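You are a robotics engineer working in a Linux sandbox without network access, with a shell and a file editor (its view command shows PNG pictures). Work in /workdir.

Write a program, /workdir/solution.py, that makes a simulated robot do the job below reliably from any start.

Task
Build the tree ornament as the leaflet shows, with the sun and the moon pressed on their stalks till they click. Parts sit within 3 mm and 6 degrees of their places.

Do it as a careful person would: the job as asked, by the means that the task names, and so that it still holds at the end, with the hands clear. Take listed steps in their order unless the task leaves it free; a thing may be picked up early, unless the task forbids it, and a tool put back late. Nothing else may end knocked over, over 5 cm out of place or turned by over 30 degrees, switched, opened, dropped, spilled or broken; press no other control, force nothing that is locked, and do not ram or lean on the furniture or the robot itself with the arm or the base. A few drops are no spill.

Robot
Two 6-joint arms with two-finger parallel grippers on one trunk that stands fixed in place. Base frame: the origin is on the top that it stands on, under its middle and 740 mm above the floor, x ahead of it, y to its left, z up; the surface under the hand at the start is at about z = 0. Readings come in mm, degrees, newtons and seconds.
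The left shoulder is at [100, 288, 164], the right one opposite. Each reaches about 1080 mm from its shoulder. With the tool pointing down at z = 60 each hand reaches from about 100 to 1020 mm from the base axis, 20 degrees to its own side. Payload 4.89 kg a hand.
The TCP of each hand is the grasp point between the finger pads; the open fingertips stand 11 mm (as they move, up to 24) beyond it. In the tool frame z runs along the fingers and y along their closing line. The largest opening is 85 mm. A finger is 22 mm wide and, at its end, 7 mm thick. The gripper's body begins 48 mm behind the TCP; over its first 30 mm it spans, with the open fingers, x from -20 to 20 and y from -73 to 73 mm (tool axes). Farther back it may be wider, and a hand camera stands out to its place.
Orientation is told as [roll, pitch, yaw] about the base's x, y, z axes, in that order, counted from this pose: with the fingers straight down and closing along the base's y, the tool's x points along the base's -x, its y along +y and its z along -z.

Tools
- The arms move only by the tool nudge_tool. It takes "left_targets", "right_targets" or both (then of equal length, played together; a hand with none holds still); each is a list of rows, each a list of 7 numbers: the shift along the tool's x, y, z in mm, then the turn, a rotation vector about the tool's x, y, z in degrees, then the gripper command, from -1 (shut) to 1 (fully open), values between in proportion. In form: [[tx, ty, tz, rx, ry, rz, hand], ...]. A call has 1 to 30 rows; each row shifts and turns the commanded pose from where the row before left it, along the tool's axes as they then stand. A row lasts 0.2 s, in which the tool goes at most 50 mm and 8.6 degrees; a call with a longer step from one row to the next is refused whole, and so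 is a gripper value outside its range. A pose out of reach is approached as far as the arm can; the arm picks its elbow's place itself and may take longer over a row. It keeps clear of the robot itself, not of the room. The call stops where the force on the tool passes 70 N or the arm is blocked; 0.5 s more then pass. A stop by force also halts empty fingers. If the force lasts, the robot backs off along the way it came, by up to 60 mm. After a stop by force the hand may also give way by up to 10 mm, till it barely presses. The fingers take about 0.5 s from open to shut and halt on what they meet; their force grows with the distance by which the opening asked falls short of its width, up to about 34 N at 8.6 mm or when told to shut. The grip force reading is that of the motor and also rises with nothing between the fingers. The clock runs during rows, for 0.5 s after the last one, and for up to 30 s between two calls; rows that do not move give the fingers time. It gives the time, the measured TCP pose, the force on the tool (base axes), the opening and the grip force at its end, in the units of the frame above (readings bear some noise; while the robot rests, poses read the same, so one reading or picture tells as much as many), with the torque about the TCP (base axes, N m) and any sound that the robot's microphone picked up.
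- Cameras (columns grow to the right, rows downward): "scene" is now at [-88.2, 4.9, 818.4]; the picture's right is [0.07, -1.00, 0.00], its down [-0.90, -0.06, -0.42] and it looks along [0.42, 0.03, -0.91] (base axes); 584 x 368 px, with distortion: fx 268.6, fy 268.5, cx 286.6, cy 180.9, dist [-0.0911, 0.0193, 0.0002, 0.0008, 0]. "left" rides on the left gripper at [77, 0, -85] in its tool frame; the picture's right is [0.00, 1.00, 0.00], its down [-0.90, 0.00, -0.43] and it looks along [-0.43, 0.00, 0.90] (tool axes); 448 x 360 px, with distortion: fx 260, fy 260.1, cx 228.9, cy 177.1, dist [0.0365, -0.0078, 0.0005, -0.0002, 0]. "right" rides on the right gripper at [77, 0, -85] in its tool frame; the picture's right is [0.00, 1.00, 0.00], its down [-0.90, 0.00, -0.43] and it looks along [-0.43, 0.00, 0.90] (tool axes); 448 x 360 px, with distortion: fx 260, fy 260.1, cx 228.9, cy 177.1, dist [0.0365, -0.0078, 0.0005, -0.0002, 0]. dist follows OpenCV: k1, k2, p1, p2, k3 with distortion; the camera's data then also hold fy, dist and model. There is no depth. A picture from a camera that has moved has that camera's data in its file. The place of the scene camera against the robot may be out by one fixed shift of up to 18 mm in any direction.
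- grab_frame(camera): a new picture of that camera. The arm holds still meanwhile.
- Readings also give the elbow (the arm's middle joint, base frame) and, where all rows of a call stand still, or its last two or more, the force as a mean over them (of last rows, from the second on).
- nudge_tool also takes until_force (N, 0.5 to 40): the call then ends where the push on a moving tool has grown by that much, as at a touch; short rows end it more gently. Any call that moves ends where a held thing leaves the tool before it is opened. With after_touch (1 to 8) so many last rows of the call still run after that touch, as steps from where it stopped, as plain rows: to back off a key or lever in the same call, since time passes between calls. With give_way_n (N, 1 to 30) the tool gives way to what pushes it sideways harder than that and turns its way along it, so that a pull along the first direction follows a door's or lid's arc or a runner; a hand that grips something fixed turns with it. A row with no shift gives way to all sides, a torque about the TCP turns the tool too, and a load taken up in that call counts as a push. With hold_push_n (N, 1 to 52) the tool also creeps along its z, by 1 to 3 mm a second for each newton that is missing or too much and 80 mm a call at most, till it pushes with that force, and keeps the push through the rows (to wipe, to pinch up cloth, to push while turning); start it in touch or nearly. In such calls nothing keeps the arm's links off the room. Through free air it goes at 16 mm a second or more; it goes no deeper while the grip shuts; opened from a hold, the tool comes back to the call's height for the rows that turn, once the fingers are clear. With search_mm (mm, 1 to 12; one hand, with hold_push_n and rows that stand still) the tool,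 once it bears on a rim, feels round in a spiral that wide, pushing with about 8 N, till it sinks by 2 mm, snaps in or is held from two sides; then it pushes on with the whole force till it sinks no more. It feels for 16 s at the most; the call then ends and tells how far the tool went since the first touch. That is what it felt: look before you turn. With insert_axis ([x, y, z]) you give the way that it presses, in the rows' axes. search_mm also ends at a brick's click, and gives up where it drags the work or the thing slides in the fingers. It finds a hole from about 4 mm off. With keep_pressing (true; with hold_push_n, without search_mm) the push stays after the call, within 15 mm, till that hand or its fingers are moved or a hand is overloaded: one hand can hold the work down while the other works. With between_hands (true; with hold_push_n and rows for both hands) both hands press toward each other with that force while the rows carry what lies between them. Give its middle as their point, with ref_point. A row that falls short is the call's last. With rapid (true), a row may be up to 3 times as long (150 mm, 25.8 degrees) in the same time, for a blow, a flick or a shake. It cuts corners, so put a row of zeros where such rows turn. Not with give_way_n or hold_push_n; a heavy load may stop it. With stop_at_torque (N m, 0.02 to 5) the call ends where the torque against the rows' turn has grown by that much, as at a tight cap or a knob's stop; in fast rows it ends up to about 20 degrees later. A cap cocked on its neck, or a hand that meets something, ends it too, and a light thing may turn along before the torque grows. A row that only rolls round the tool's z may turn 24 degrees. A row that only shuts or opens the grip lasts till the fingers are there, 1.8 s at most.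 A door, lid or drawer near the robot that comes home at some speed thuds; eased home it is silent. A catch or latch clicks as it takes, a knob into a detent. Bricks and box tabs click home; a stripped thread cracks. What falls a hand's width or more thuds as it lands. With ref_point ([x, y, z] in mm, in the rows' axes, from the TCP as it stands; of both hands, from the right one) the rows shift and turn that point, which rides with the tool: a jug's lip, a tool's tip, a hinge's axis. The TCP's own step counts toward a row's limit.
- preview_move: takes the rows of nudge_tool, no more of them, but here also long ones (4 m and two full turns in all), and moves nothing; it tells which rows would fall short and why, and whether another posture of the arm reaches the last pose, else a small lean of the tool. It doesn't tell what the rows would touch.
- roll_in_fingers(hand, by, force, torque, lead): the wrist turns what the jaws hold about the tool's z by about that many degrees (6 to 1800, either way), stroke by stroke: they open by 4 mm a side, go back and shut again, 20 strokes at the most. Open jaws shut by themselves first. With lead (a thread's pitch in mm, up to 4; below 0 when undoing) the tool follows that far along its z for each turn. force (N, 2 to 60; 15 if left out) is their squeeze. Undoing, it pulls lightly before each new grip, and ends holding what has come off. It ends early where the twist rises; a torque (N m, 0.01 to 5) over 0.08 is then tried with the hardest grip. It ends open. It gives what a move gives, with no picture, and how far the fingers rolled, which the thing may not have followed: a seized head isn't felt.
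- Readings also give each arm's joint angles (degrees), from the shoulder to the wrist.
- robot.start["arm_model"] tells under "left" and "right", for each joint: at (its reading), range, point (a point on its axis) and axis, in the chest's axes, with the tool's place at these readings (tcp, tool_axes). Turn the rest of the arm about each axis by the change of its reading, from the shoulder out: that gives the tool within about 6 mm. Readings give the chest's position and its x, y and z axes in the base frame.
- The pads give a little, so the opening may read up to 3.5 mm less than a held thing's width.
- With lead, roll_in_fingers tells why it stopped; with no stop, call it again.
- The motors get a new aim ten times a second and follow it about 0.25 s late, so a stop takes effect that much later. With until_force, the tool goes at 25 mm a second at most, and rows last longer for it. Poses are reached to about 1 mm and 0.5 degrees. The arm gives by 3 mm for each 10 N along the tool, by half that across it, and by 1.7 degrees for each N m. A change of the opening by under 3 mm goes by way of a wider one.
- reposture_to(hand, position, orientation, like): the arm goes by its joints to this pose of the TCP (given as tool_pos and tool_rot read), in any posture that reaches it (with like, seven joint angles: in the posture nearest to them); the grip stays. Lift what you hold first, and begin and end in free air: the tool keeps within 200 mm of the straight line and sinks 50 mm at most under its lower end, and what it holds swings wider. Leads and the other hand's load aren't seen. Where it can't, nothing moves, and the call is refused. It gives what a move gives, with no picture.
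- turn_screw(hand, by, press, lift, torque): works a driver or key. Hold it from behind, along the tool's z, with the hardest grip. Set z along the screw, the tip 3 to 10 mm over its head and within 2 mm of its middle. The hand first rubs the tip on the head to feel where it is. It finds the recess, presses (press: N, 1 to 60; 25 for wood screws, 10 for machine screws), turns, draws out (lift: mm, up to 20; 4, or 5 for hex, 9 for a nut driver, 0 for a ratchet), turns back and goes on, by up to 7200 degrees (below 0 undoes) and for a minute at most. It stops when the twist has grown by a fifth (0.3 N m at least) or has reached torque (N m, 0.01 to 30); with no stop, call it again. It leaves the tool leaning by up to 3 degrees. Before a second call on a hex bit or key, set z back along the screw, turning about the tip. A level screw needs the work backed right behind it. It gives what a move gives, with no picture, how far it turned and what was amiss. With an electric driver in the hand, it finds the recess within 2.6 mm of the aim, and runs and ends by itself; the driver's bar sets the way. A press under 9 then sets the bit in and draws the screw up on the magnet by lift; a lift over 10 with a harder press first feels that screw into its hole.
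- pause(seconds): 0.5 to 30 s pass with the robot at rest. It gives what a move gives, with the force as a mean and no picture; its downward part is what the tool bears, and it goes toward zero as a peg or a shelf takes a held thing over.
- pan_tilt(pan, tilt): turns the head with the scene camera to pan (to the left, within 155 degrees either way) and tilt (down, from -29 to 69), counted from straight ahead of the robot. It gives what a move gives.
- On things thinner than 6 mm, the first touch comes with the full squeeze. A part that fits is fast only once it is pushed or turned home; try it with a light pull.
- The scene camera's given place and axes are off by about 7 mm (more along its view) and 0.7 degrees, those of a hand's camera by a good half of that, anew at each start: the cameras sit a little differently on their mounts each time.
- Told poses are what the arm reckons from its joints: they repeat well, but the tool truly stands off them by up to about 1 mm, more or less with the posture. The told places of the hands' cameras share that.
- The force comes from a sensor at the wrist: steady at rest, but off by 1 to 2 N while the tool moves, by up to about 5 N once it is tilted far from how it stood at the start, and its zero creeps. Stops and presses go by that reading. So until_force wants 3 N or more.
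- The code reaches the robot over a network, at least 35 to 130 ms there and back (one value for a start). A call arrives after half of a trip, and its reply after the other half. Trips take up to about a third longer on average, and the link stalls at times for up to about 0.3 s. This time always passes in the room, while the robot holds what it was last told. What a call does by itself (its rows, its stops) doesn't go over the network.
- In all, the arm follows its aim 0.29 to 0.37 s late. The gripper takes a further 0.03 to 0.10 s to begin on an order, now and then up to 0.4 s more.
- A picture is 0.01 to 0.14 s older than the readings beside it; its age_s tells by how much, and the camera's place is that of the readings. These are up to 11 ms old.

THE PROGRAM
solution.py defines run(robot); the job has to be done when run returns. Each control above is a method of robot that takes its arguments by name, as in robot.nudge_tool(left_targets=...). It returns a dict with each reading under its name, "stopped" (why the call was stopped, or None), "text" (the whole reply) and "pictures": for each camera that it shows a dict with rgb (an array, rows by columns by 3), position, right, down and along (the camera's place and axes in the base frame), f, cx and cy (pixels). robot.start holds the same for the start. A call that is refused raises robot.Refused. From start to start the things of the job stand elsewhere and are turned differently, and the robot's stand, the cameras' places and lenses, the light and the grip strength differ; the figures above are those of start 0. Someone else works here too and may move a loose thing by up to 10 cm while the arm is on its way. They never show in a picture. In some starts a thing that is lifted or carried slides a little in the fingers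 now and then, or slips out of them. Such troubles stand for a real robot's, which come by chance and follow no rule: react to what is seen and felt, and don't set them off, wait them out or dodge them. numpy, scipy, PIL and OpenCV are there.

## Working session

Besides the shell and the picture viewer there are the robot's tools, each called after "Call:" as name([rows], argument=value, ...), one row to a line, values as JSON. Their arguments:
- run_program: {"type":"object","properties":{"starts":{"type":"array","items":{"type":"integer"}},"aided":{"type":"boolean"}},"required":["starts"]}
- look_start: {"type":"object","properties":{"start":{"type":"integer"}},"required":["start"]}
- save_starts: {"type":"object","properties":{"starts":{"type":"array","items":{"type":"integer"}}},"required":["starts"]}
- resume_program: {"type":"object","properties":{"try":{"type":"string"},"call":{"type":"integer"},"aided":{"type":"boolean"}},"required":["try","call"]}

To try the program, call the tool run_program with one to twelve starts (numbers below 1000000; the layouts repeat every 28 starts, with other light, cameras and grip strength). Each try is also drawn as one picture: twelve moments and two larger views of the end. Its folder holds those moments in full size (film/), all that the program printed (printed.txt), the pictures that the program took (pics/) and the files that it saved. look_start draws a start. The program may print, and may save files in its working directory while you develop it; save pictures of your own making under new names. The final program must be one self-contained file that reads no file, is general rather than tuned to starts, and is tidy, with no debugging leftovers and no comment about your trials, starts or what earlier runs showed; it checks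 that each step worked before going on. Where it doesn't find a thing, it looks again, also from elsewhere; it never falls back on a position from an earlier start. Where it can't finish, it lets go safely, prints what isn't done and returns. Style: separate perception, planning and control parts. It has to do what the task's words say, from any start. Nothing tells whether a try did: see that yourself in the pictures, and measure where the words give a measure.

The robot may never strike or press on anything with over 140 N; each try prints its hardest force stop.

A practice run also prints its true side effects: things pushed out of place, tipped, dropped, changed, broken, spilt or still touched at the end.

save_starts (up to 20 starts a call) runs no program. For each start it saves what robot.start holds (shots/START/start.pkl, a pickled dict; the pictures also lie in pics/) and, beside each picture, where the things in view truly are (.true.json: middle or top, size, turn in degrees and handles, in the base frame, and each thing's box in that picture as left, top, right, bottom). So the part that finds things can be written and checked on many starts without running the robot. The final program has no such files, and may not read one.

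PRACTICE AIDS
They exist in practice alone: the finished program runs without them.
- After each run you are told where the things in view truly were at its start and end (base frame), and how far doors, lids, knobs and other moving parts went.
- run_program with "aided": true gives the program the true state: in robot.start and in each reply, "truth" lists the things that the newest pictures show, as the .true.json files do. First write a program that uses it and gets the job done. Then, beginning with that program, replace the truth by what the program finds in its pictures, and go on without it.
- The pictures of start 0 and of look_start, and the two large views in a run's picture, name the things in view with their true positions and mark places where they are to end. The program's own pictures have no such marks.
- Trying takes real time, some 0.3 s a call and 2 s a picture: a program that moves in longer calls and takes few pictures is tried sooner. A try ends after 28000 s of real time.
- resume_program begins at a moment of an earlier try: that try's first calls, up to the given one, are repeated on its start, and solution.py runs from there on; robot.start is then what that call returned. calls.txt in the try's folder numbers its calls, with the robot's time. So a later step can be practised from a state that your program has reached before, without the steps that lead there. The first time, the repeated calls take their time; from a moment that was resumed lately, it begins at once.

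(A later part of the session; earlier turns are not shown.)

```bash
cd /workdir && ls && ls runs src dev && cat src/a_geometry.py
```

```text
dev
pics
runs
shots
solution.py
src
start0
tr.py
v
dev:
base0.py
base1.py
cam0.py
m2.pkl
mont.py
short.sh
t1.py
t2.py
t3.py
t4.py
unpk.py

runs:
003_start2
004_start0
005_start2
006_start18
006_start6
007_start1
007_start10
007_start11
007_start12
007_start7
007_start8
008_start6
009_start12
009_start8

src:
a_geometry.py
c_body.py
"""Builds the tree ornament in the leaflet's order: stalks, sun and moon, wooden halves, resin halves.

Sections: geometry, the kit, the robot's body, perception, planning, control, the job.
Lengths are in mm, angles in degrees, forces in N. A pose is a 4 x 4 matrix, in the robot's base
frame unless said otherwise.
"""
from dataclasses import dataclass

import cv2
import numpy as np
from numpy.linalg import inv, norm
from scipy.sparse.csgraph import dijkstra
from scipy.spatial.transform import Rotation


class Setback(Exception):
    """A step did not work; it may work after a new look."""


# ======================================================================================
# Geometry
# ======================================================================================

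X, Y, Z = np.eye(3)


def unit(vector):
    return vector / (norm(vector, axis=-1, keepdims=True) + 1e-12)


def shift(offset):
    """The pose (or poses) that moves by an offset."""
    offset = np.asarray(offset, float)
    pose = np.tile(np.eye(4), offset.shape[:-1] + (1, 1))
    pose[..., :3, 3] = offset
    return pose


def turn(axis, angle=1.0):
    """The pose (or poses) that turns by the rotation vector axis * angle."""
    vector = np.asarray(angle, float)[..., None] * axis
    pose = shift(np.zeros(vector.shape))
    pose[..., :3, :3] = Rotation.from_rotvec(vector, degrees=True).as_matrix()
    return pose


def turn_onto(source, target):
    """The shortest turn that takes one direction to another."""
    axis = np.cross(source, target)
    return turn(unit(axis) if norm(axis) > 1e-9 else X, angle_between(source, target))


def angle_between(a, b):
    return np.degrees(np.arccos(np.clip(np.sum(unit(a) * unit(b), axis=-1), -1, 1)))


def place(pose):
    return pose[..., :3, 3]


def z_axis(pose):
    return pose[..., :3, 2]


def attitude(pose):
    """A pose without its shift."""
    return shift(-place(pose)) @ pose


def rotation_vector(pose):
    return Rotation.from_matrix(pose[..., :3, :3]).as_rotvec(degrees=True)


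def apply(pose, points):
    """Points (n x 3) carried by a pose, or by each of several poses."""
    return np.asarray(points, float) @ np.swapaxes(pose[..., :3, :3], -1, -2) + pose[..., None, :3, 3]


def ring(radius, count):
    """Points and tangents round a circle in the x-y plane."""
    angle = np.arange(count) * 2 * np.pi / count
    spokes = np.c_[np.cos(angle), np.sin(angle), np.zeros(count)]
    return radius * spokes, np.cross(Z, spokes)


def border(corners, spacing):
    """Points and tangents along the sides of a closed polygon."""
    corners = np.asarray(corners, float)
    points, tangents = [], []
    for a, b in zip(corners, np.roll(corners, -1, axis=0)):
        count = max(1, round(norm(b - a) / spacing))
        points.append(np.linspace(a, b, count + 2)[1:-1])
        tangents.append(np.tile(unit(b - a), (count, 1)))
    return np.vstack(points), np.vstack(tangents)


def joined(curves):
    return tuple(np.vstack(arrays) for arrays in zip(*curves))


def rectangle(middle, half_x, half_y):
    return np.array([(-1, -1, 0), (1, -1, 0), (1, 1, 0), (-1, 1, 0)]) * (half_x, half_y, 0) + middle


@dataclass
class Solid:
    """A box, swollen on all sides by a radius: a block, a capsule or a sphere."""
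    pose: np.ndarray
    half: np.ndarray
    radius: float = 0.0

    def at(self, pose):
        return Solid(pose @ self.pose, self.half, self.radius)

    def local(self, points):
        return (points - place(self.pose)) @ self.pose[:3, :3]

    def distance(self, points):
        beyond = np.maximum(np.abs(self.local(points)) - self.half, 0)
        return np.sqrt(np.einsum("...i,...i", beyond, beyond)) - self.radius

    def hides(self, eye, points):
        """Whether the box round this solid cuts the line from the eye to each point."""
        start = self.local(eye)
        span = self.local(points) - start + 1e-9
        size = self.half + self.radius
        near, far = (-size - start) / span, (size - start) / span
        enters, leaves = np.minimum(near, far).max(axis=-1), np.maximum(near, far).min(axis=-1)
        return np.maximum(enters, 0) < np.minimum(leaves, 0.995)


def block(low, high, radius=0.0):
    low, high = np.array(low, float), np.array(high, float)
    return Solid(shift((low + high) / 2), (high - low) / 2, radius)


def capsule(a, b, radius):
    a, b = np.array(a, float), np.array(b, float)
    return Solid(shift((a + b) / 2) @ turn_onto(Z, b - a), Z * norm(b - a) / 2, radius)


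def hidden(solids, eye, points):
    covered = np.zeros(np.broadcast_shapes(np.shape(eye), np.shape(points))[:-1], bool)
    for solid in solids:
        covered |= solid.hides(eye, points)
    return covered


def gap_to(solids, centres, radii):
    """The least distance between any solid and any sphere, for each set of spheres."""
    return np.min([(solid.distance(centres) - radii).min(axis=-1) for solid in solids], axis=0)


def segment_distance(points, a, b):
    span = b - a
    share = np.sum((points - a) * span, axis=-1) / np.sum(span * span, axis=-1)
    return norm(points - a - np.clip(share, 0, 1)[..., None] * span, axis=-1)
```

```bash
cd /workdir && cat src/c_body.py && cat dev/cam0.py && cat dev/base1.py
```

```text
# ======================================================================================
# The robot's body
# ======================================================================================

HANDS = ("right", "left")
POINTING_DOWN = turn(Y, 180)
WIDE_OPEN = 85.0
CAMERA_PLACE = np.array([77.0, 0, -85])
CLEAR_SIGHT = unit(np.array([-0.30, 0, 0.95]))      # a line of sight that passes the fingers
MAST = [capsule((0, 0, 0), (0, 0, 900), 15), capsule((0, 0, -20), (0, 0, 25), 52),
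        capsule((0, 0, 40), (0, 0, 70), 42), block((-120, -28, 85), (76, 28, 112)),
        block((-140, -60, 740), (40, 60, 920))]


def fingertip(opening):
    """How far the fingertips stand beyond the TCP."""
    return np.sqrt(57.0 ** 2 - (opening / 2 - 5) ** 2) - 32.2


def gripper_spheres(opening):
    """Rows of x, y, z, radius in the tool frame that cover the gripper and its camera."""
    pad, tip = opening / 2, fingertip(opening)
    knuckle = np.linspace((pad + 22, tip - 52), (55 + opening / 14, tip - 95), 4)
    finger = [(x, pad + 3.7, tip - 3, 4) for x in (-8, 0, 8)]
    finger += [(x, pad + 6.7, tip - back, 7.5) for x in (-5, 5) for back in (12, 21, 30, 39)]
    finger += [(x, y, z, 12.5) for x in (-7, 7) for y, z in [(pad + 9, tip - 50), *knuckle]]
    body = [(0, y, -70, 22) for y in (-22, 0, 22)] + [(0, 0, z, 41) for z in (-114, -140, -170)]
    fittings = [(79, 0, -97, 24), (52, 0, -115, 13), (-40, 0, -102, 28)]
    return np.vstack([finger, np.array(finger) * (1, -1, 1, 1), body, fittings])


class Kinematics:
    """One six-joint arm in its elbow-up posture. All methods work on arrays of postures."""
    UPPER_ARM, FOREARM, WRIST_SIDE, WRIST, HAND = 425.0, 392.0, 134.0, 100.0, 242.0
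    LOW = np.array([-165.0, -85, 15, -60, 20, -171])
    HIGH = np.array([165.0, 100, 161, 265, 160, 171])

    def __init__(self, hand, readings):
        self.side = 1 if hand == "right" else -1
        self.shoulder = np.add(readings["arm_model"][hand]["point"][0], readings["chest position"])

    def _wrist_frame(self, heading, pitch, roll):
        return turn(Z, heading) @ turn(Y, pitch) @ turn(X, roll) @ POINTING_DOWN

    def forward(self, joints):
        """The tool's poses, and the links from the foot out as capsules (end, end, radius)."""
        pan, lift, elbow, bend, twist, spin = np.atleast_2d(joints).T
        heading = turn(Z, self.side * pan)
        inward = self.side * heading[:, :3, 1]
        upper, fore, link = (z_axis(heading @ turn(Y, angle))
                             for angle in (lift, lift + elbow, lift + elbow - bend + 90))
        shoulder = np.broadcast_to(self.shoulder, inward.shape)
        knee = shoulder + self.UPPER_ARM * upper
        cuff = knee + self.FOREARM * fore
        wrist = cuff + self.WRIST_SIDE * inward + self.WRIST * link
        tool = self._wrist_frame(self.side * pan, lift + elbow - bend, self.side * (90 - twist))
        tool = shift(wrist + self.HAND * z_axis(tool)) @ tool @ turn(Z, self.side * spin)
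        links = [(shoulder - 160 * Z, shoulder - 150 * Z, 76),
                 (shoulder - 100 * Z, shoulder + 20 * Z, 60),
                 (shoulder + 38 * inward, shoulder + 158 * inward, 60),
                 (shoulder + 138 * inward, knee + 138 * inward, 50),
                 (knee + 27 * inward, knee + 147 * inward, 55),
                 (knee + 7 * inward, cuff + 7 * inward, 38),
                 (cuff - 13 * inward, cuff + 127 * inward, 40),
                 (wrist - 120 * link, wrist, 40),
                 (wrist - 20 * z_axis(tool), wrist + 60 * z_axis(tool), 40)]
        return tool, links

    def inverse(self, tools):
        """Joint angles for the tool's poses, and which of them the joints allow."""
        tools = np.reshape(tools, (-1, 4, 4))
        x, y, z = (place(tools) - self.HAND * z_axis(tools) - self.shoulder).T
        out = np.sqrt(np.maximum(x * x + y * y - self.WRIST_SIDE ** 2, 0))
        heading = np.degrees(np.arctan2(y, x) - self.side * np.arctan2(self.WRIST_SIDE, out))
        along = z_axis(turn(Z, -heading) @ tools)
        roll = np.degrees(np.arcsin(np.clip(along[:, 1], -1, 1)))
        pitch = np.arctan2(-along[:, 0], -along[:, 2])
        reach, height = out - self.WRIST * np.cos(pitch), z + self.WRIST * np.sin(pitch)
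        a, b = self.UPPER_ARM, self.FOREARM
        elbow = np.arccos(np.clip((reach ** 2 + height ** 2 - a * a - b * b) / (2 * a * b), -1, 1))
        lift = np.arctan2(reach, height) - np.arctan2(b * np.sin(elbow), a + b * np.cos(elbow))
        lift, elbow, pitch = np.degrees([lift, elbow, pitch])
        rest = inv(self._wrist_frame(heading, pitch, roll)) @ tools
        spin = np.degrees(np.arctan2(rest[:, 1, 0], rest[:, 0, 0]))
        joints = np.c_[self.side * heading, lift, elbow, lift + elbow - pitch,
                       90 - self.side * roll, self.side * spin]
        return joints, (out > 70) & np.all((joints > self.LOW) & (joints < self.HIGH), axis=1)


import numpy as np, cv2, pickle, json, glob
from scipy.spatial.transform import Rotation as Rot
from scipy.optimize import least_squares
from scipy.ndimage import map_coordinates
class V:
    def __init__(s,p,name=''):
        s.name=name;s.rgb=p['rgb'];s.p0=np.array(p['position'],float);R=np.array([p['right'],p['down'],p['along']]).T
        s.R0=Rot.from_matrix(R).as_matrix();s.f=np.array([p['f'],p['fy']]);s.c=np.array([p['cx'],p['cy']]);s.d=np.array(p['dist']);s.set(np.zeros(6))
    def set(s,m): s.p=s.p0+s.R0@m[:3]; s.R=s.R0@Rot.from_rotvec(m[3:6],degrees=True).as_matrix(); s.m=m; return s
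    def proj(s,P):
        q=(np.asarray(P)-s.p)@s.R; x=q[...,0]/q[...,2];y=q[...,1]/q[...,2];r=x*x+y*y;k1,k2,p1,p2,k3=s.d
        f=s.f
        if len(s.m)>6: f=f*(1+s.m[6]/100); k1=k1+s.m[7]/100
        g=1+r*(k1+r*k2)
        return np.stack([x*g+2*p1*x*y+p2*(r+2*x*x),y*g+p1*(r+2*y*y)+2*p2*x*y],-1)*f+s.c
    def ray(s,uv):
        K=np.array([[s.f[0],0,s.c[0]],[0,s.f[1],s.c[1]],[0,0,1]])
        q=cv2.undistortPoints(np.asarray(uv,float).reshape(-1,1,2),K,s.d).reshape(-1,2)
        return np.c_[q,np.ones(len(q))]@s.R.T
    def ortho(s,o,u,v,W,H,sc):
        a,b=np.meshgrid((np.arange(W*sc)+.5)/sc-W/2,(np.arange(H*sc)+.5)/sc-H/2)
        uv=s.proj(np.array(o)+a[...,None]*u+b[...,None]*v).astype(np.float32)
        return cv2.remap(s.rgb,uv[...,0],uv[...,1],cv2.INTER_CUBIC)
def load(f):
    o=pickle.load(open(f,'rb')); (c,p),=o['pictures'].items(); return V(p,c)
def loadpng(f):
    p=json.load(open(f[:-4]+'.json')); p['rgb']=cv2.imread(f)[...,::-1].copy(); return V(p,f.split('_')[-1][:-4])
def grid(im,W,H,sc,step=10):
    im=np.ascontiguousarray(im[...,::-1]); o=im.copy()
    for a in range(-(W//2//step)*step,W//2,step):
        x=int((a+W/2)*sc); cv2.line(o,(x,0),(x,H*sc),(255,255,255),1); cv2.putText(im,str(a),(x-8,10),0,.35,(0,255,255))
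    for a in range(-(H//2//step)*step,H//2,step):
        y=int((a+H/2)*sc); cv2.line(o,(0,y),(W*sc,y),(255,255,255),1); cv2.putText(im,str(a),(0,y+3),0,.35,(0,255,255))
    return cv2.addWeighted(im,.8,o,.2,0)
def poly(pts,step=3,closed=True,margin=1.0):
    pts=np.array(pts,float); P=[];T=[]
    for a,b in zip(pts,np.roll(pts,-1,0) if closed else pts[1:]):
        L=np.linalg.norm(b-a); n=step if step<0 else max(1,int(round(L/step))); n=abs(n)
        t=(np.arange(n)+.5)/n; t=(margin+t*(L-2*margin))/L
        P.append(a+t[:,None]*(b-a));T.append(np.tile((b-a)/L,(n,1)))
    return np.vstack(P),np.vstack(T)
def circ(c,r,n=16):
    a=np.arange(n)*2*np.pi/n; return np.array(c)+r*np.c_[np.cos(a),np.sin(a),0*a],np.c_[-np.sin(a),np.cos(a),0*a]
def edges(v,P,T,reach,mask=None,minstr=4):
    uv=v.proj(P); t=v.proj(P+0.1*T)-uv; t/=np.linalg.norm(t,axis=1)[:,None]+1e-9; n=np.c_[-t[:,1],t[:,0]]
    s=np.arange(-reach-1,reach+1.01,.25)
    if not hasattr(v,'im'): v.im=cv2.GaussianBlur(v.rgb.astype(np.float32),(0,0),.6)
    pr=0
    for k in(-1,0,1):
        q=(uv[:,None]+s[None,:,None]*n[:,None]+k*t[:,None]).astype(np.float32)
        pr=pr+cv2.remap(v.im,q[...,0],q[...,1],cv2.INTER_CUBIC)/3
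    g=np.linalg.norm(pr[:,6:]-pr[:,:-6],axis=2)/1.5; s=s[3:-3]
    pk=(g[:,1:-1]>=g[:,2:])&(g[:,1:-1]>=g[:,:-2])
    i=np.argmax(pk*g[:,1:-1]*np.exp(-.5*(s[1:-1]/reach)**2),1)+1; r=np.arange(len(i))
    a,b,c=g[r,i-1],g[r,i],g[r,i+1]; off=s[i]+.25*np.clip(.5*(a-c)/(a-2*b+c-1e-9),-1,1)
    H,W=v.rgb.shape[:2]
    ok=pk[r,i-1]&(b>minstr)&(uv[:,0]>reach+2)&(uv[:,0]<W-reach-3)&(uv[:,1]>reach+2)&(uv[:,1]<H-reach-3)
    if mask is not None: ok&=mask[np.clip(uv[:,1].astype(int),0,H-1),np.clip(uv[:,0].astype(int),0,W-1)]==0
    return uv+off[:,None]*n,n,ok
FM=np.zeros((360,448),np.uint8)
cv2.fillPoly(FM,[np.array([[0,300],[105,208],[150,208],[160,250],[125,360],[0,360]]),np.array([[448,290],[355,208],[310,208],[300,250],[335,360],[448,360]]),np.array([[0,335],[448,335],[448,360],[0,360]])],1)
def basemodel():
    z=40;o=[(-62,125),(-40,145),(25,140),(66,100)];o=[(x,y,z) for x,y in o]+[(x,-y,z) for x,y in o[::-1]]
    L=[poly(o,-20),circ((42,48,z),6.25),circ((42,-48,z),6.25)]
    for x,y in((-18,95),(-18,-95),(-26,0)): L.append(poly([(x-3.3,y-12.3,z),(x+3.3,y-12.3,z),(x+3.3,y+12.3,z),(x-3.3,y+12.3,z)],-5,margin=1.5))
    L.append(poly([(-95,-160,15.5),(95,-160,15.5),(95,160,15.5),(-95,160,15.5)],-30))
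    return np.vstack([a for a,b in L]),np.vstack([b for a,b in L]),np.array(o,float)
def calib(fs,B):
    vs=[load(f) for f in fs];P,T,o=basemodel();x=np.zeros(10);sig=np.array([4,4,4,.6,.6,.6,5,5,2,2])
    world=lambda P,b:P@Rot.from_euler('z',b[2],degrees=True).as_matrix().T+[B[0]+b[0],B[1]+b[1],b[3]]
    for reach in(10,6,3,2,2):
        obs=[]
        for v in vs:
            v.set(x[:6]);W=world(P,x[6:]);q,n,ok=edges(v,W,T,reach,FM);ou=v.proj(world(o,x[6:])).astype(np.float32)
            ok&=np.array([p[2]>30 or cv2.pointPolygonTest(ou,tuple(map(float,u)),True)<-reach-3 for p,u in zip(P,v.proj(W))]);obs.append((q,n,ok))
        x=least_squares(lambda x:np.concatenate([((v.set(x[:6]).proj(world(P[ok],x[6:]))-q[ok])*n[ok]).sum(1) for v,(q,n,ok) in zip(vs,obs)]+[x/sig*.3]),x,loss='cauchy',f_scale=reach/6).x
    return x
import numpy as np, cv2, time, pickle
from scipy.spatial.transform import Rotation as Rot
np.set_printoptions(precision=1,suppress=True,linewidth=200)
LOG=open('log.txt','w')
def log(*a): print(*a,file=LOG,flush=True)
R0=np.diag([-1.,1,-1])
def rpy(r,p,y): return Rot.from_euler('xyz',[r,p,y],degrees=True).as_matrix()@R0
STD=('time','left_','right_','chest','head','left joints','right joints')
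class Bot:
    def __init__(s,robot):
        s.r=robot; s.last=dict(robot.start); s.grip={'left':1.,'right':1.}; s.n=0; s.watch=None
        s.cmd={h:s.pose(h) for h in s.grip}
    def up(s,o,h=None,tag=''):
        s.last.update(o); s.n+=1
        if h:
            ex=[l for l in o['text'].split('\n') if not l.startswith(STD)]
            w=''
            if s.watch:
                p,R=s.pose(h); c=[t for t in o.get('truth',[]) if t['name'].startswith(s.watch)]
                if c:
                    t=min(c,key=lambda t:np.linalg.norm(t['centre']-p)); w=f"T{t['centre']} y{t['yaw']} t{t['tilt']} rel{R.T@(t['centre']-p)}"
            log(s.n,tag,h[0],o['time'],o[h+'_tool_pos'],o[h+'_tool_rot'],'F',o[h+'_ft_force'],'op',o[h+'_opening'],o[h+'_grip_force'],w,*ex)
        return o
    def pose(s,h): return np.array(s.last[h+'_tool_pos']),rpy(*s.last[h+'_tool_rot'])
    def rows(s,h,way,step=45,turn=8.4):
        p0,R_0=s.cmd[h]; out=[]
        for p,R in way:
            p=np.array(p,float); d=p-p0; rv=Rot.from_matrix(R_0.T@R).as_rotvec(degrees=True)
            n=int(max(1,np.ceil(np.linalg.norm(d)/step),np.ceil(np.linalg.norm(rv)/turn)))
            for i in range(n):
                Ri=R_0@Rot.from_rotvec(rv*i/n,degrees=True).as_matrix()
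                out.append([*map(float,Ri.T@d/n),*map(float,rv/n),s.grip[h]])
            p0,R_0=p,R
        return out
    def can(s,h,way):
        t=time.time();o=s.r.preview_move(**{h+'_targets':s.rows(h,way,2000,170)}); 
        ok='every row is in reach' in o['text']
        log('preview',h,round(time.time()-t,2),o['text'][:110]); return ok
    def way(s,h,way,grip=None,step=45,still=0,tag='',**k):
        if grip is not None: s.grip[h]=grip
        rows=s.rows(h,way,step)+[[0,0,0,0,0,0,s.grip[h]]]*still
        for i in range(0,len(rows),30):
            o=s.up(s.r.nudge_tool(**{h+'_targets':rows[i:i+30]},**k),h,tag)
            if o['stopped']: break
        s.cmd[h]=(np.array(way[-1][0],float),way[-1][1])
        if o['stopped'] or k.get('hold_push_n') or np.linalg.norm(s.pose(h)[0]-s.cmd[h][0])>4: s.cmd[h]=s.pose(h)
        return o
    def go(s,h,p=None,R=None,**k): return s.way(h,[(s.cmd[h][0] if p is None else p,s.cmd[h][1] if R is None else R)],**k)
    def pic(s,c,name=None):
        o=s.up(s.r.grab_frame(camera=c))
        if name: pickle.dump(dict(s.last,pictures=o['pictures']),open(f'{name}.pkl','wb'))
        return o
```

```bash
cd /workdir && cat solution.py && cat runs/009_start8/log.txt | head -40 && ls runs/009_start8 runs/009_start8/* | head -60
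```

```text
"""Builds the tree ornament in the leaflet's order: stalks, sun and moon, wooden halves, resin halves.

Sections: geometry, the kit, the robot's body, perception, planning, control, the job.
Lengths are in mm, angles in degrees, forces in N. A pose is a 4 x 4 matrix, in the robot's base
frame unless said otherwise.
"""
from dataclasses import dataclass

import cv2
import numpy as np
from numpy.linalg import inv, norm
from scipy.sparse.csgraph import dijkstra
from scipy.spatial.transform import Rotation


class Setback(Exception):
    """A step did not work; it may work after a new look."""


# ======================================================================================
# Geometry
# ======================================================================================

X, Y, Z = np.eye(3)


def unit(vector):
    return vector / (norm(vector, axis=-1, keepdims=True) + 1e-12)


def shift(offset):
    """The pose (or poses) that moves by an offset."""
    offset = np.asarray(offset, float)
    pose = np.tile(np.eye(4), offset.shape[:-1] + (1, 1))
    pose[..., :3, 3] = offset
    return pose


def turn(axis, angle=1.0):
    """The pose (or poses) that turns by the rotation vector axis * angle."""
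    vector = np.asarray(angle, float)[..., None] * axis
    pose = shift(np.zeros(vector.shape))
    pose[..., :3, :3] = Rotation.from_rotvec(vector, degrees=True).as_matrix()
    return pose


def turn_onto(source, target):
    """The shortest turn that takes one direction to another."""
    axis = np.cross(source, target)
    return turn(unit(axis) if norm(axis) > 1e-9 else X, angle_between(source, target))


def angle_between(a, b):
    return np.degrees(np.arccos(np.clip(np.sum(unit(a) * unit(b), axis=-1), -1, 1)))


def place(pose):
    return pose[..., :3, 3]


def z_axis(pose):
    return pose[..., :3, 2]


def attitude(pose):
    """A pose without its shift."""
    return shift(-place(pose)) @ pose


def rotation_vector(pose):
    return Rotation.from_matrix(pose[..., :3, :3]).as_rotvec(degrees=True)


def apply(pose, points):
    """Points (n x 3) carried by a pose, or by each of several poses."""
    return np.asarray(points, float) @ np.swapaxes(pose[..., :3, :3], -1, -2) + pose[..., None, :3, 3]


def ring(radius, count):
    """Points and tangents round a circle in the x-y plane."""
    angle = np.arange(count) * 2 * np.pi / count
    spokes = np.c_[np.cos(angle), np.sin(angle), np.zeros(count)]
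    return radius * spokes, np.cross(Z, spokes)


def border(corners, spacing):
    """Points and tangents along the sides of a closed polygon."""
    corners = np.asarray(corners, float)
    points, tangents = [], []
    for a, b in zip(corners, np.roll(corners, -1, axis=0)):
        count = max(1, round(norm(b - a) / spacing))
        points.append(np.linspace(a, b, count + 2)[1:-1])
        tangents.append(np.tile(unit(b - a), (count, 1)))
    return np.vstack(points), np.vstack(tangents)


def joined(curves):
    return tuple(np.vstack(arrays) for arrays in zip(*curves))


def rectangle(middle, half_x, half_y):
    return np.array([(-1, -1, 0), (1, -1, 0), (1, 1, 0), (-1, 1, 0)]) * (half_x, half_y, 0) + middle


@dataclass
class Solid:
    """A box, swollen on all sides by a radius: a block, a capsule or a sphere."""
    pose: np.ndarray
    half: np.ndarray
    radius: float = 0.0

    def at(self, pose):
        return Solid(pose @ self.pose, self.half, self.radius)

    def local(self, points):
        return (points - place(self.pose)) @ self.pose[:3, :3]

    def distance(self, points):
        beyond = np.maximum(np.abs(self.local(points)) - self.half, 0)
        return np.sqrt(np.einsum("...i,...i", beyond, beyond)) - self.radius

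    def hides(self, eye, points):
        """Whether the box round this solid cuts the line from the eye to each point."""
        start = self.local(eye)
        span = self.local(points) - start + 1e-9
        size = self.half + self.radius
        near, far = (-size - start) / span, (size - start) / span
        enters, leaves = np.minimum(near, far).max(axis=-1), np.maximum(near, far).min(axis=-1)
        return np.maximum(enters, 0) < np.minimum(leaves, 0.995)


def block(low, high, radius=0.0):
    low, high = np.array(low, float), np.array(high, float)
    return Solid(shift((low + high) / 2), (high - low) / 2, radius)


def capsule(a, b, radius):
    a, b = np.array(a, float), np.array(b, float)
    return Solid(shift((a + b) / 2) @ turn_onto(Z, b - a), Z * norm(b - a) / 2, radius)


def hidden(solids, eye, points):
    covered = np.zeros(np.broadcast_shapes(np.shape(eye), np.shape(points))[:-1], bool)
    for solid in solids:
        covered |= solid.hides(eye, points)
    return covered


def gap_to(solids, centres, radii):
    """The least distance between any solid and any sphere, for each set of spheres."""
    return np.min([(solid.distance(centres) - radii).min(axis=-1) for solid in solids], axis=0)


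def segment_distance(points, a, b):
    span = b - a
    share = np.sum((points - a) * span, axis=-1) / np.sum(span * span, axis=-1)
    return norm(points - a - np.clip(share, 0, 1)[..., None] * span, axis=-1)


# ======================================================================================
# The robot's body
# ======================================================================================

HANDS = ("right", "left")
POINTING_DOWN = turn(Y, 180)
WIDE_OPEN = 85.0
CAMERA_PLACE = np.array([77.0, 0, -85])
CLEAR_SIGHT = unit(np.array([-0.30, 0, 0.95]))      # a line of sight that passes the fingers
MAST = [capsule((0, 0, 0), (0, 0, 900), 15), capsule((0, 0, -20), (0, 0, 25), 52),
        capsule((0, 0, 40), (0, 0, 70), 42), block((-120, -28, 85), (76, 28, 112)),
        block((-140, -60, 740), (40, 60, 920))]


def fingertip(opening):
    """How far the fingertips stand beyond the TCP."""
    return np.sqrt(57.0 ** 2 - (opening / 2 - 5) ** 2) - 32.2


def gripper_spheres(opening):
    """Rows of x, y, z, radius in the tool frame that cover the gripper and its camera."""
    pad, tip = opening / 2, fingertip(opening)
    knuckle = np.linspace((pad + 22, tip - 52), (55 + opening / 14, tip - 95), 4)
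    finger = [(x, pad + 3.7, tip - 3, 4) for x in (-8, 0, 8)]
    finger += [(x, pad + 6.7, tip - back, 7.5) for x in (-5, 5) for back in (12, 21, 30, 39)]
    finger += [(x, y, z, 12.5) for x in (-7, 7) for y, z in [(pad + 9, tip - 50), *knuckle]]
    body = [(0, y, -70, 22) for y in (-22, 0, 22)] + [(0, 0, z, 41) for z in (-114, -140, -170)]
    fittings = [(79, 0, -97, 24), (52, 0, -115, 13), (-40, 0, -102, 28)]
    return np.vstack([finger, np.array(finger) * (1, -1, 1, 1), body, fittings])


class Kinematics:
    """One six-joint arm in its elbow-up posture. All methods work on arrays of postures."""
    UPPER_ARM, FOREARM, WRIST_SIDE, WRIST, HAND = 425.0, 392.0, 134.0, 100.0, 242.0
    LOW = np.array([-165.0, -85, 15, -60, 20, -171])
    HIGH = np.array([165.0, 100, 161, 265, 160, 171])

    def __init__(self, hand, readings):
        self.side = 1 if hand == "right" else -1
        self.shoulder = np.add(readings["arm_model"][hand]["point"][0], readings["chest position"])

    def _wrist_frame(self, heading, pitch, roll):
        return turn(Z, heading) @ turn(Y, pitch) @ turn(X, roll) @ POINTING_DOWN

    def forward(self, joints):
        """The tool's poses, and the links from the foot out as capsules (end, end, radius)."""
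        pan, lift, elbow, bend, twist, spin = np.atleast_2d(joints).T
        heading = turn(Z, self.side * pan)
        inward = self.side * heading[:, :3, 1]
        upper, fore, link = (z_axis(heading @ turn(Y, angle))
                             for angle in (lift, lift + elbow, lift + elbow - bend + 90))
        shoulder = np.broadcast_to(self.shoulder, inward.shape)
        knee = shoulder + self.UPPER_ARM * upper
        cuff = knee + self.FOREARM * fore
        wrist = cuff + self.WRIST_SIDE * inward + self.WRIST * link
        tool = self._wrist_frame(self.side * pan, lift + elbow - bend, self.side * (90 - twist))
        tool = shift(wrist + self.HAND * z_axis(tool)) @ tool @ turn(Z, self.side * spin)
        links = [(shoulder - 160 * Z, shoulder - 150 * Z, 76),
                 (shoulder - 100 * Z, shoulder + 20 * Z, 60),
                 (shoulder + 38 * inward, shoulder + 158 * inward, 60),
                 (shoulder + 138 * inward, knee + 138 * inward, 50),
                 (knee + 27 * inward, knee + 147 * inward, 55),
                 (knee + 7 * inward, cuff + 7 * inward, 38),
                 (cuff - 13 * inward, cuff + 127 * inward, 40),
                 (wrist - 120 * link, wrist, 40),
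                 (wrist - 20 * z_axis(tool), wrist + 60 * z_axis(tool), 40)]
        return tool, links

    def inverse(self, tools):
        """Joint angles for the tool's poses, and which of them the joints allow."""
        tools = np.reshape(tools, (-1, 4, 4))
        x, y, z = (place(tools) - self.HAND * z_axis(tools) - self.shoulder).T
        out = np.sqrt(np.maximum(x * x + y * y - self.WRIST_SIDE ** 2, 0))
        heading = np.degrees(np.arctan2(y, x) - self.side * np.arctan2(self.WRIST_SIDE, out))
        along = z_axis(turn(Z, -heading) @ tools)
        roll = np.degrees(np.arcsin(np.clip(along[:, 1], -1, 1)))
        pitch = np.arctan2(-along[:, 0], -along[:, 2])
        reach, height = out - self.WRIST * np.cos(pitch), z + self.WRIST * np.sin(pitch)
        a, b = self.UPPER_ARM, self.FOREARM
        elbow = np.arccos(np.clip((reach ** 2 + height ** 2 - a * a - b * b) / (2 * a * b), -1, 1))
        lift = np.arctan2(reach, height) - np.arctan2(b * np.sin(elbow), a + b * np.cos(elbow))
        lift, elbow, pitch = np.degrees([lift, elbow, pitch])
        rest = inv(self._wrist_frame(heading, pitch, roll)) @ tools
        spin = np.degrees(np.arctan2(rest[:, 1, 0], rest[:, 0, 0]))
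        joints = np.c_[self.side * heading, lift, elbow, lift + elbow - pitch,
                       90 - self.side * roll, self.side * spin]
        return joints, (out > 70) & np.all((joints > self.LOW) & (joints < self.HIGH), axis=1)


import numpy as np, cv2, time, pickle
from scipy.spatial.transform import Rotation as Rot
np.set_printoptions(precision=1,suppress=True,linewidth=200)
LOG=open('log.txt','w')
def log(*a): print(*a,file=LOG,flush=True)
R0=np.diag([-1.,1,-1])
def rpy(r,p,y): return Rot.from_euler('xyz',[r,p,y],degrees=True).as_matrix()@R0
STD=('time','left_','right_','chest','head','left joints','right joints')
class Bot:
    def __init__(s,robot):
        s.r=robot; s.last=dict(robot.start); s.grip={'left':1.,'right':1.}; s.n=0; s.watch=None
        s.cmd={h:s.pose(h) for h in s.grip}
    def up(s,o,h=None,tag=''):
        s.last.update(o); s.n+=1
        if h:
            ex=[l for l in o['text'].split('\n') if not l.startswith(STD)]
            w=''
            if s.watch:
                p,R=s.pose(h); c=[t for t in o.get('truth',[]) if t['name'].startswith(s.watch)]
                if c:
                    t=min(c,key=lambda t:np.linalg.norm(t['centre']-p)); w=f"T{t['centre']} y{t['yaw']} t{t['tilt']} rel{R.T@(t['centre']-p)}"
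            log(s.n,tag,h[0],o['time'],o[h+'_tool_pos'],o[h+'_tool_rot'],'F',o[h+'_ft_force'],'op',o[h+'_opening'],o[h+'_grip_force'],w,*ex)
        return o
    def pose(s,h): return np.array(s.last[h+'_tool_pos']),rpy(*s.last[h+'_tool_rot'])
    def rows(s,h,way,step=45,turn=8.4):
        p0,R_0=s.cmd[h]; out=[]
        for p,R in way:
            p=np.array(p,float); d=p-p0; rv=Rot.from_matrix(R_0.T@R).as_rotvec(degrees=True)
            n=int(max(1,np.ceil(np.linalg.norm(d)/step),np.ceil(np.linalg.norm(rv)/turn)))
            for i in range(n):
                Ri=R_0@Rot.from_rotvec(rv*i/n,degrees=True).as_matrix()
                out.append([*map(float,Ri.T@d/n),*map(float,rv/n),s.grip[h]])
            p0,R_0=p,R
        return out
    def can(s,h,way):
        t=time.time();o=s.r.preview_move(**{h+'_targets':s.rows(h,way,2000,170)}); 
        ok='every row is in reach' in o['text']
        log('preview',h,round(time.time()-t,2),o['text'][:110]); return ok
    def way(s,h,way,grip=None,step=45,still=0,tag='',**k):
        if grip is not None: s.grip[h]=grip
        rows=s.rows(h,way,step)+[[0,0,0,0,0,0,s.grip[h]]]*still
        for i in range(0,len(rows),30):
            o=s.up(s.r.nudge_tool(**{h+'_targets':rows[i:i+30]},**k),h,tag)
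            if o['stopped']: break
        s.cmd[h]=(np.array(way[-1][0],float),way[-1][1])
        if o['stopped'] or k.get('hold_push_n') or np.linalg.norm(s.pose(h)[0]-s.cmd[h][0])>4: s.cmd[h]=s.pose(h)
        return o
    def go(s,h,p=None,R=None,**k): return s.way(h,[(s.cmd[h][0] if p is None else p,s.cmd[h][1] if R is None else R)],**k)
    def pic(s,c,name=None):
        o=s.up(s.r.grab_frame(camera=c))
        if name: pickle.dump(dict(s.last,pictures=o['pictures']),open(f'{name}.pkl','wb'))
        return o
PARK=np.array([-150,-25,115,90,90,0.])
def rel(ps): 
    d=inv(ps[:-1])@ps[1:]; return np.c_[place(d),rotation_vector(d)]
def run(robot):
    b=Bot(robot); K={h:Kinematics(h,robot.start) for h in HANDS}
    def T(h):
        p,R=b.pose(h); M=shift(p); M[:3,:3]=R; return M
    def joint_move(h,q):
        q0=K[h].inverse(T(h))[0][0]; log(h,q0,b.last[h+'_joint angles'])
        for n in range(2,100):
            r=rel(K[h].forward(np.linspace(q0,q,n))[0])
            if norm(r[:,:3],axis=1).max()<48 and norm(r[:,3:],axis=1).max()<8.4: break
        rows=np.c_[r,np.full(len(r),.2)].tolist()
        for i in range(0,len(rows),30): b.up(robot.nudge_tool(**{h+'_targets':rows[i:i+30]}),h)
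    for h in HANDS:
        b.go(h,b.pose(h)[0]*[1,1,0]+[0,0,400]); joint_move(h,PARK)
    o=robot.pan_tilt(pan=0,tilt=66); b.pic('scene','scene')
    rng=np.random.default_rng(int(robot.start['left_tool_pos'][0])); data=[]
    for h in HANDS:
        k=K[h]; hub=k.inverse(shift([300,-k.side*120,330])@POINTING_DOWN)[0][0]; joint_move(h,hub); n=0
        while n<150:
            p=np.array([rng.uniform(-20,260),-k.side*rng.uniform(-250,380),rng.uniform(25,160)])
            G=shift(p)@turn(unit(np.r_[rng.normal(size=2),0]),rng.uniform(0,35))@turn(Z,rng.uniform(-180,180))@POINTING_DOWN
            q,ok=k.inverse(G)
            if not ok[0]: continue
            ps=k.forward(np.linspace(hub,q[0],9))[0]; n+=1
            o=robot.preview_move(**{h+'_targets':np.c_[rel(ps),np.full(8,.2)].tolist()}); data.append((h,ps,o['text']))
        joint_move(h,PARK)
    pickle.dump(data,open('prev.dat','wb'))
1  r 1.4 [556.7, -71.5, 399.7] [0.1, -0.1, 0.0] F [0.1, 0.0, -0.4] op 85.2 0.0 
right [22.3 14.3 66.1 80.5 89.9 22.3] [22.3, 14.3, 0.0, 66.1, 80.5, 90.0, 22.3]
2  r 8.1 [11.9, -804.8, 341.7] [0.1, -0.2, -121.5] F [0.3, -0.7, -0.5] op 51.1 0.1 
3  r 10.3 [-143.2, -693.1, 309.3] [-0.1, -0.2, -149.9] F [0.0, -0.4, -0.1] op 51.1 0.0 
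4  l 11.7 [528.9, 371.1, 399.9] [0.0, 0.0, 0.0] F [-0.8, 0.1, -0.4] op 85.2 0.0 
left [-10.6  -4.9  86.9  82.   90.  -10.6] [-10.5, -4.9, 0.0, 86.9, 82.0, 90.0, -10.5]
5  l 17.2 [-143.5, 691.9, 308.0] [-0.2, 0.0, 150.1] F [-0.3, 0.0, 0.4] op 51.1 0.0 
right [-149.8  -25.   114.8   89.9   90.     0.1] [-149.8, -25.0, 0.0, 114.7, 89.9, 90.0, 0.1]
7  r 24.4 [298.1, -120.0, 330.4] [-0.3, -0.1, 0.1] F [0.7, -0.6, -0.2] op 51.1 0.0 
right [ 31.3 -18.2 107.5  89.2  90.3  31.2] [31.3, -18.2, 0.0, 107.5, 89.3, 90.3, 31.2]
8  r 45.0 [-142.4, -692.9, 305.6] [-0.2, 0.2, -149.9] F [0.6, 0.0, -0.6] op 51.1 0.0 
left [-150.1  -25.2  115.    90.    89.9   -0. ] [-150.1, -25.2, 0.0, 115.0, 90.0, 89.9, 0.0]
9  l 51.0 [299.3, 119.8, 332.5] [-0.2, 0.1, -0.1] F [0.1, 1.1, -0.7] op 51.1 0.1 
left [ 30.9 -18.2 107.2  89.   89.8  30.8] [30.9, -18.2, 0.0, 107.2, 89.0, 89.8, 30.8]
10  l 71.6 [-144.1, 691.8, 306.5] [-0.4, 0.0, 149.9] F [0.2, -0.4, -0.4] op 51.1 0.0 
runs/009_start8/calls.txt
runs/009_start8/film.png
runs/009_start8/log.txt
runs/009_start8/prev.dat
runs/009_start8/printed.txt
runs/009_start8/scene.pkl
runs/009_start8/solution.py

runs/009_start8:
calls.txt
film
film.png
log.txt
pics
prev.dat
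printed.txt
scene.pkl
solution.py

runs/009_start8/film:
00_0s.png
01_8s.png
02_17s.png
03_18s.png
04_24s.png
05_29s.png
06_45s.png
07_51s.png
08_56s.png
09_61s.png
10_72s.png
11_72s.png

runs/009_start8/pics:
000_left.json
000_left.png
000_right.json
000_right.png
000_scene.json
000_scene.png
009_scene.json
009_scene.png
```

```bash
cd /workdir && cat shots/0/pics/000_scene.true.json | head -c 4000; ls shots/0 shots/0/pics; nproc; free -g; python -c "import numpy,scipy,cv2,sys;print(numpy.__version__,scipy.__version__,cv2.__version__,sys.version)"
```

```text
{"time_s": 0.0, "things": [{"name": "tall wooden tree half", "centre": [335.0, 230.0, 66.0], "size": [66.0, 6.0, 104.0], "yaw": -90.0, "tilt": 0, "foot_top_z": [14.0, 118.0], "box": [211, 145, 232, 162]}, {"name": "green resin tree half", "centre": [335.0, -190.0, 72.0], "size": [66.0, 6.0, 115.0], "yaw": -90.0, "tilt": 0, "foot_top_z": [14.0, 129.0], "box": [340, 151, 361, 169]}, {"name": "short wooden tree half", "centre": [145.0, 230.0, 53.0], "size": [56.0, 6.0, 78.0], "yaw": -90.0, "tilt": 0, "foot_top_z": [14.0, 92.0], "box": [202, 207, 221, 216]}, {"name": "teal resin tree half", "centre": [145.0, -190.0, 54.0], "size": [56.0, 6.0, 80.0], "yaw": -90.0, "tilt": 0, "foot_top_z": [14.0, 94.0], "box": [343, 216, 362, 225]}, {"name": "tall wooden tree half", "centre": [240.0, 230.0, 66.0], "size": [66.0, 6.0, 104.0], "yaw": -90.0, "tilt": 0, "foot_top_z": [14.0, 118.0], "box": [205, 174, 227, 188]}, {"name": "green resin tree half", "centre": [240.0, -190.0, 72.0], "size": [66.0, 6.0, 115.0], "yaw": -90.0, "tilt": 0, "foot_top_z": [14.0, 129.0], "box": [341, 180, 363, 196]}, {"name": "long walnut stalk", "centre": [195.0, -275.0, 86.0], "size": [12.0, 12.0, 144.0], "yaw": -90.0, "tilt": 0, "foot_top_z": [14.0,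 158.0], "box": [377, 194, 395, 212]}, {"name": "orange sun ball", "centre": [343.0, 69.0, 31.0], "size": [38.0, 38.0, 35.0], "yaw": 43.0, "tilt": 0, "foot_top_z": [14.0, 49.0], "box": [266, 155, 277, 166]}, {"name": "white moon ball", "centre": [7.0, 129.0, 13.0], "size": [28.0, 28.0, 26.0], "yaw": 49.0, "tilt": 0, "foot_top_z": [0.0, 26.0], "box": [237, 260, 247, 270]}, {"name": "ornament leaflet", "centre": [498.0, 51.0, 133.0], "size": [420.0, 193.0, 265.0], "yaw": -90.0, "tilt": 0, "foot_top_z": [0.0, 265.0], "box": [208, 55, 355, 154]}, {"name": "red t-shirt", "centre": [517.0, 427.0, 31.0], "corners": [[418.0, 473.0, 2.0], [588.0, 331.0, 7.0], [618.0, 378.0, 4.0], [467.0, 546.0, 10.0]], "top_z": 109.0, "own_corners": [[595.0, 434.0, 1.0], [523.0, 424.0, 1.0], [466.0, 528.0, 1.0], [571.0, 352.0, 1.0]], "lies_open": 0.2, "neck": [433.0, 451.0, 5.0], "box": [147, 91, 209, 141]}, {"name": "blue ornament base", "centre": [237.0, 20.0, 28.0], "size": [290.0, 128.0, 24.0], "yaw": -90.0, "tilt": 0, "foot_top_z": [16.0, 40.0], "box": [237, 170, 331, 215]}, {"name": "ornament parts board", "centre": [235.0, 20.0, 15.0], "size": [660.0, 290.0, 30.0], "yaw": -90.0, "tilt": 0, "foot_top_z": [0.0, 30.0], "box": [184, 149, 391, 246]}]}shots/0:
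pics
start.pkl

shots/0/pics:
000_left.json
000_left.png
000_left.true.json
000_right.json
000_right.png
000_right.true.json
000_scene.json
000_scene.png
000_scene.true.json
2
               total        used        free      shared  buff/cache   available
Mem:               3           0           3           0           0           3
Swap:              0           0           0
2.3.5 1.16.1 4.12.0 3.13.15 (main, Aug  5 2026, 12:25:43) [GCC 15.3.0]
```

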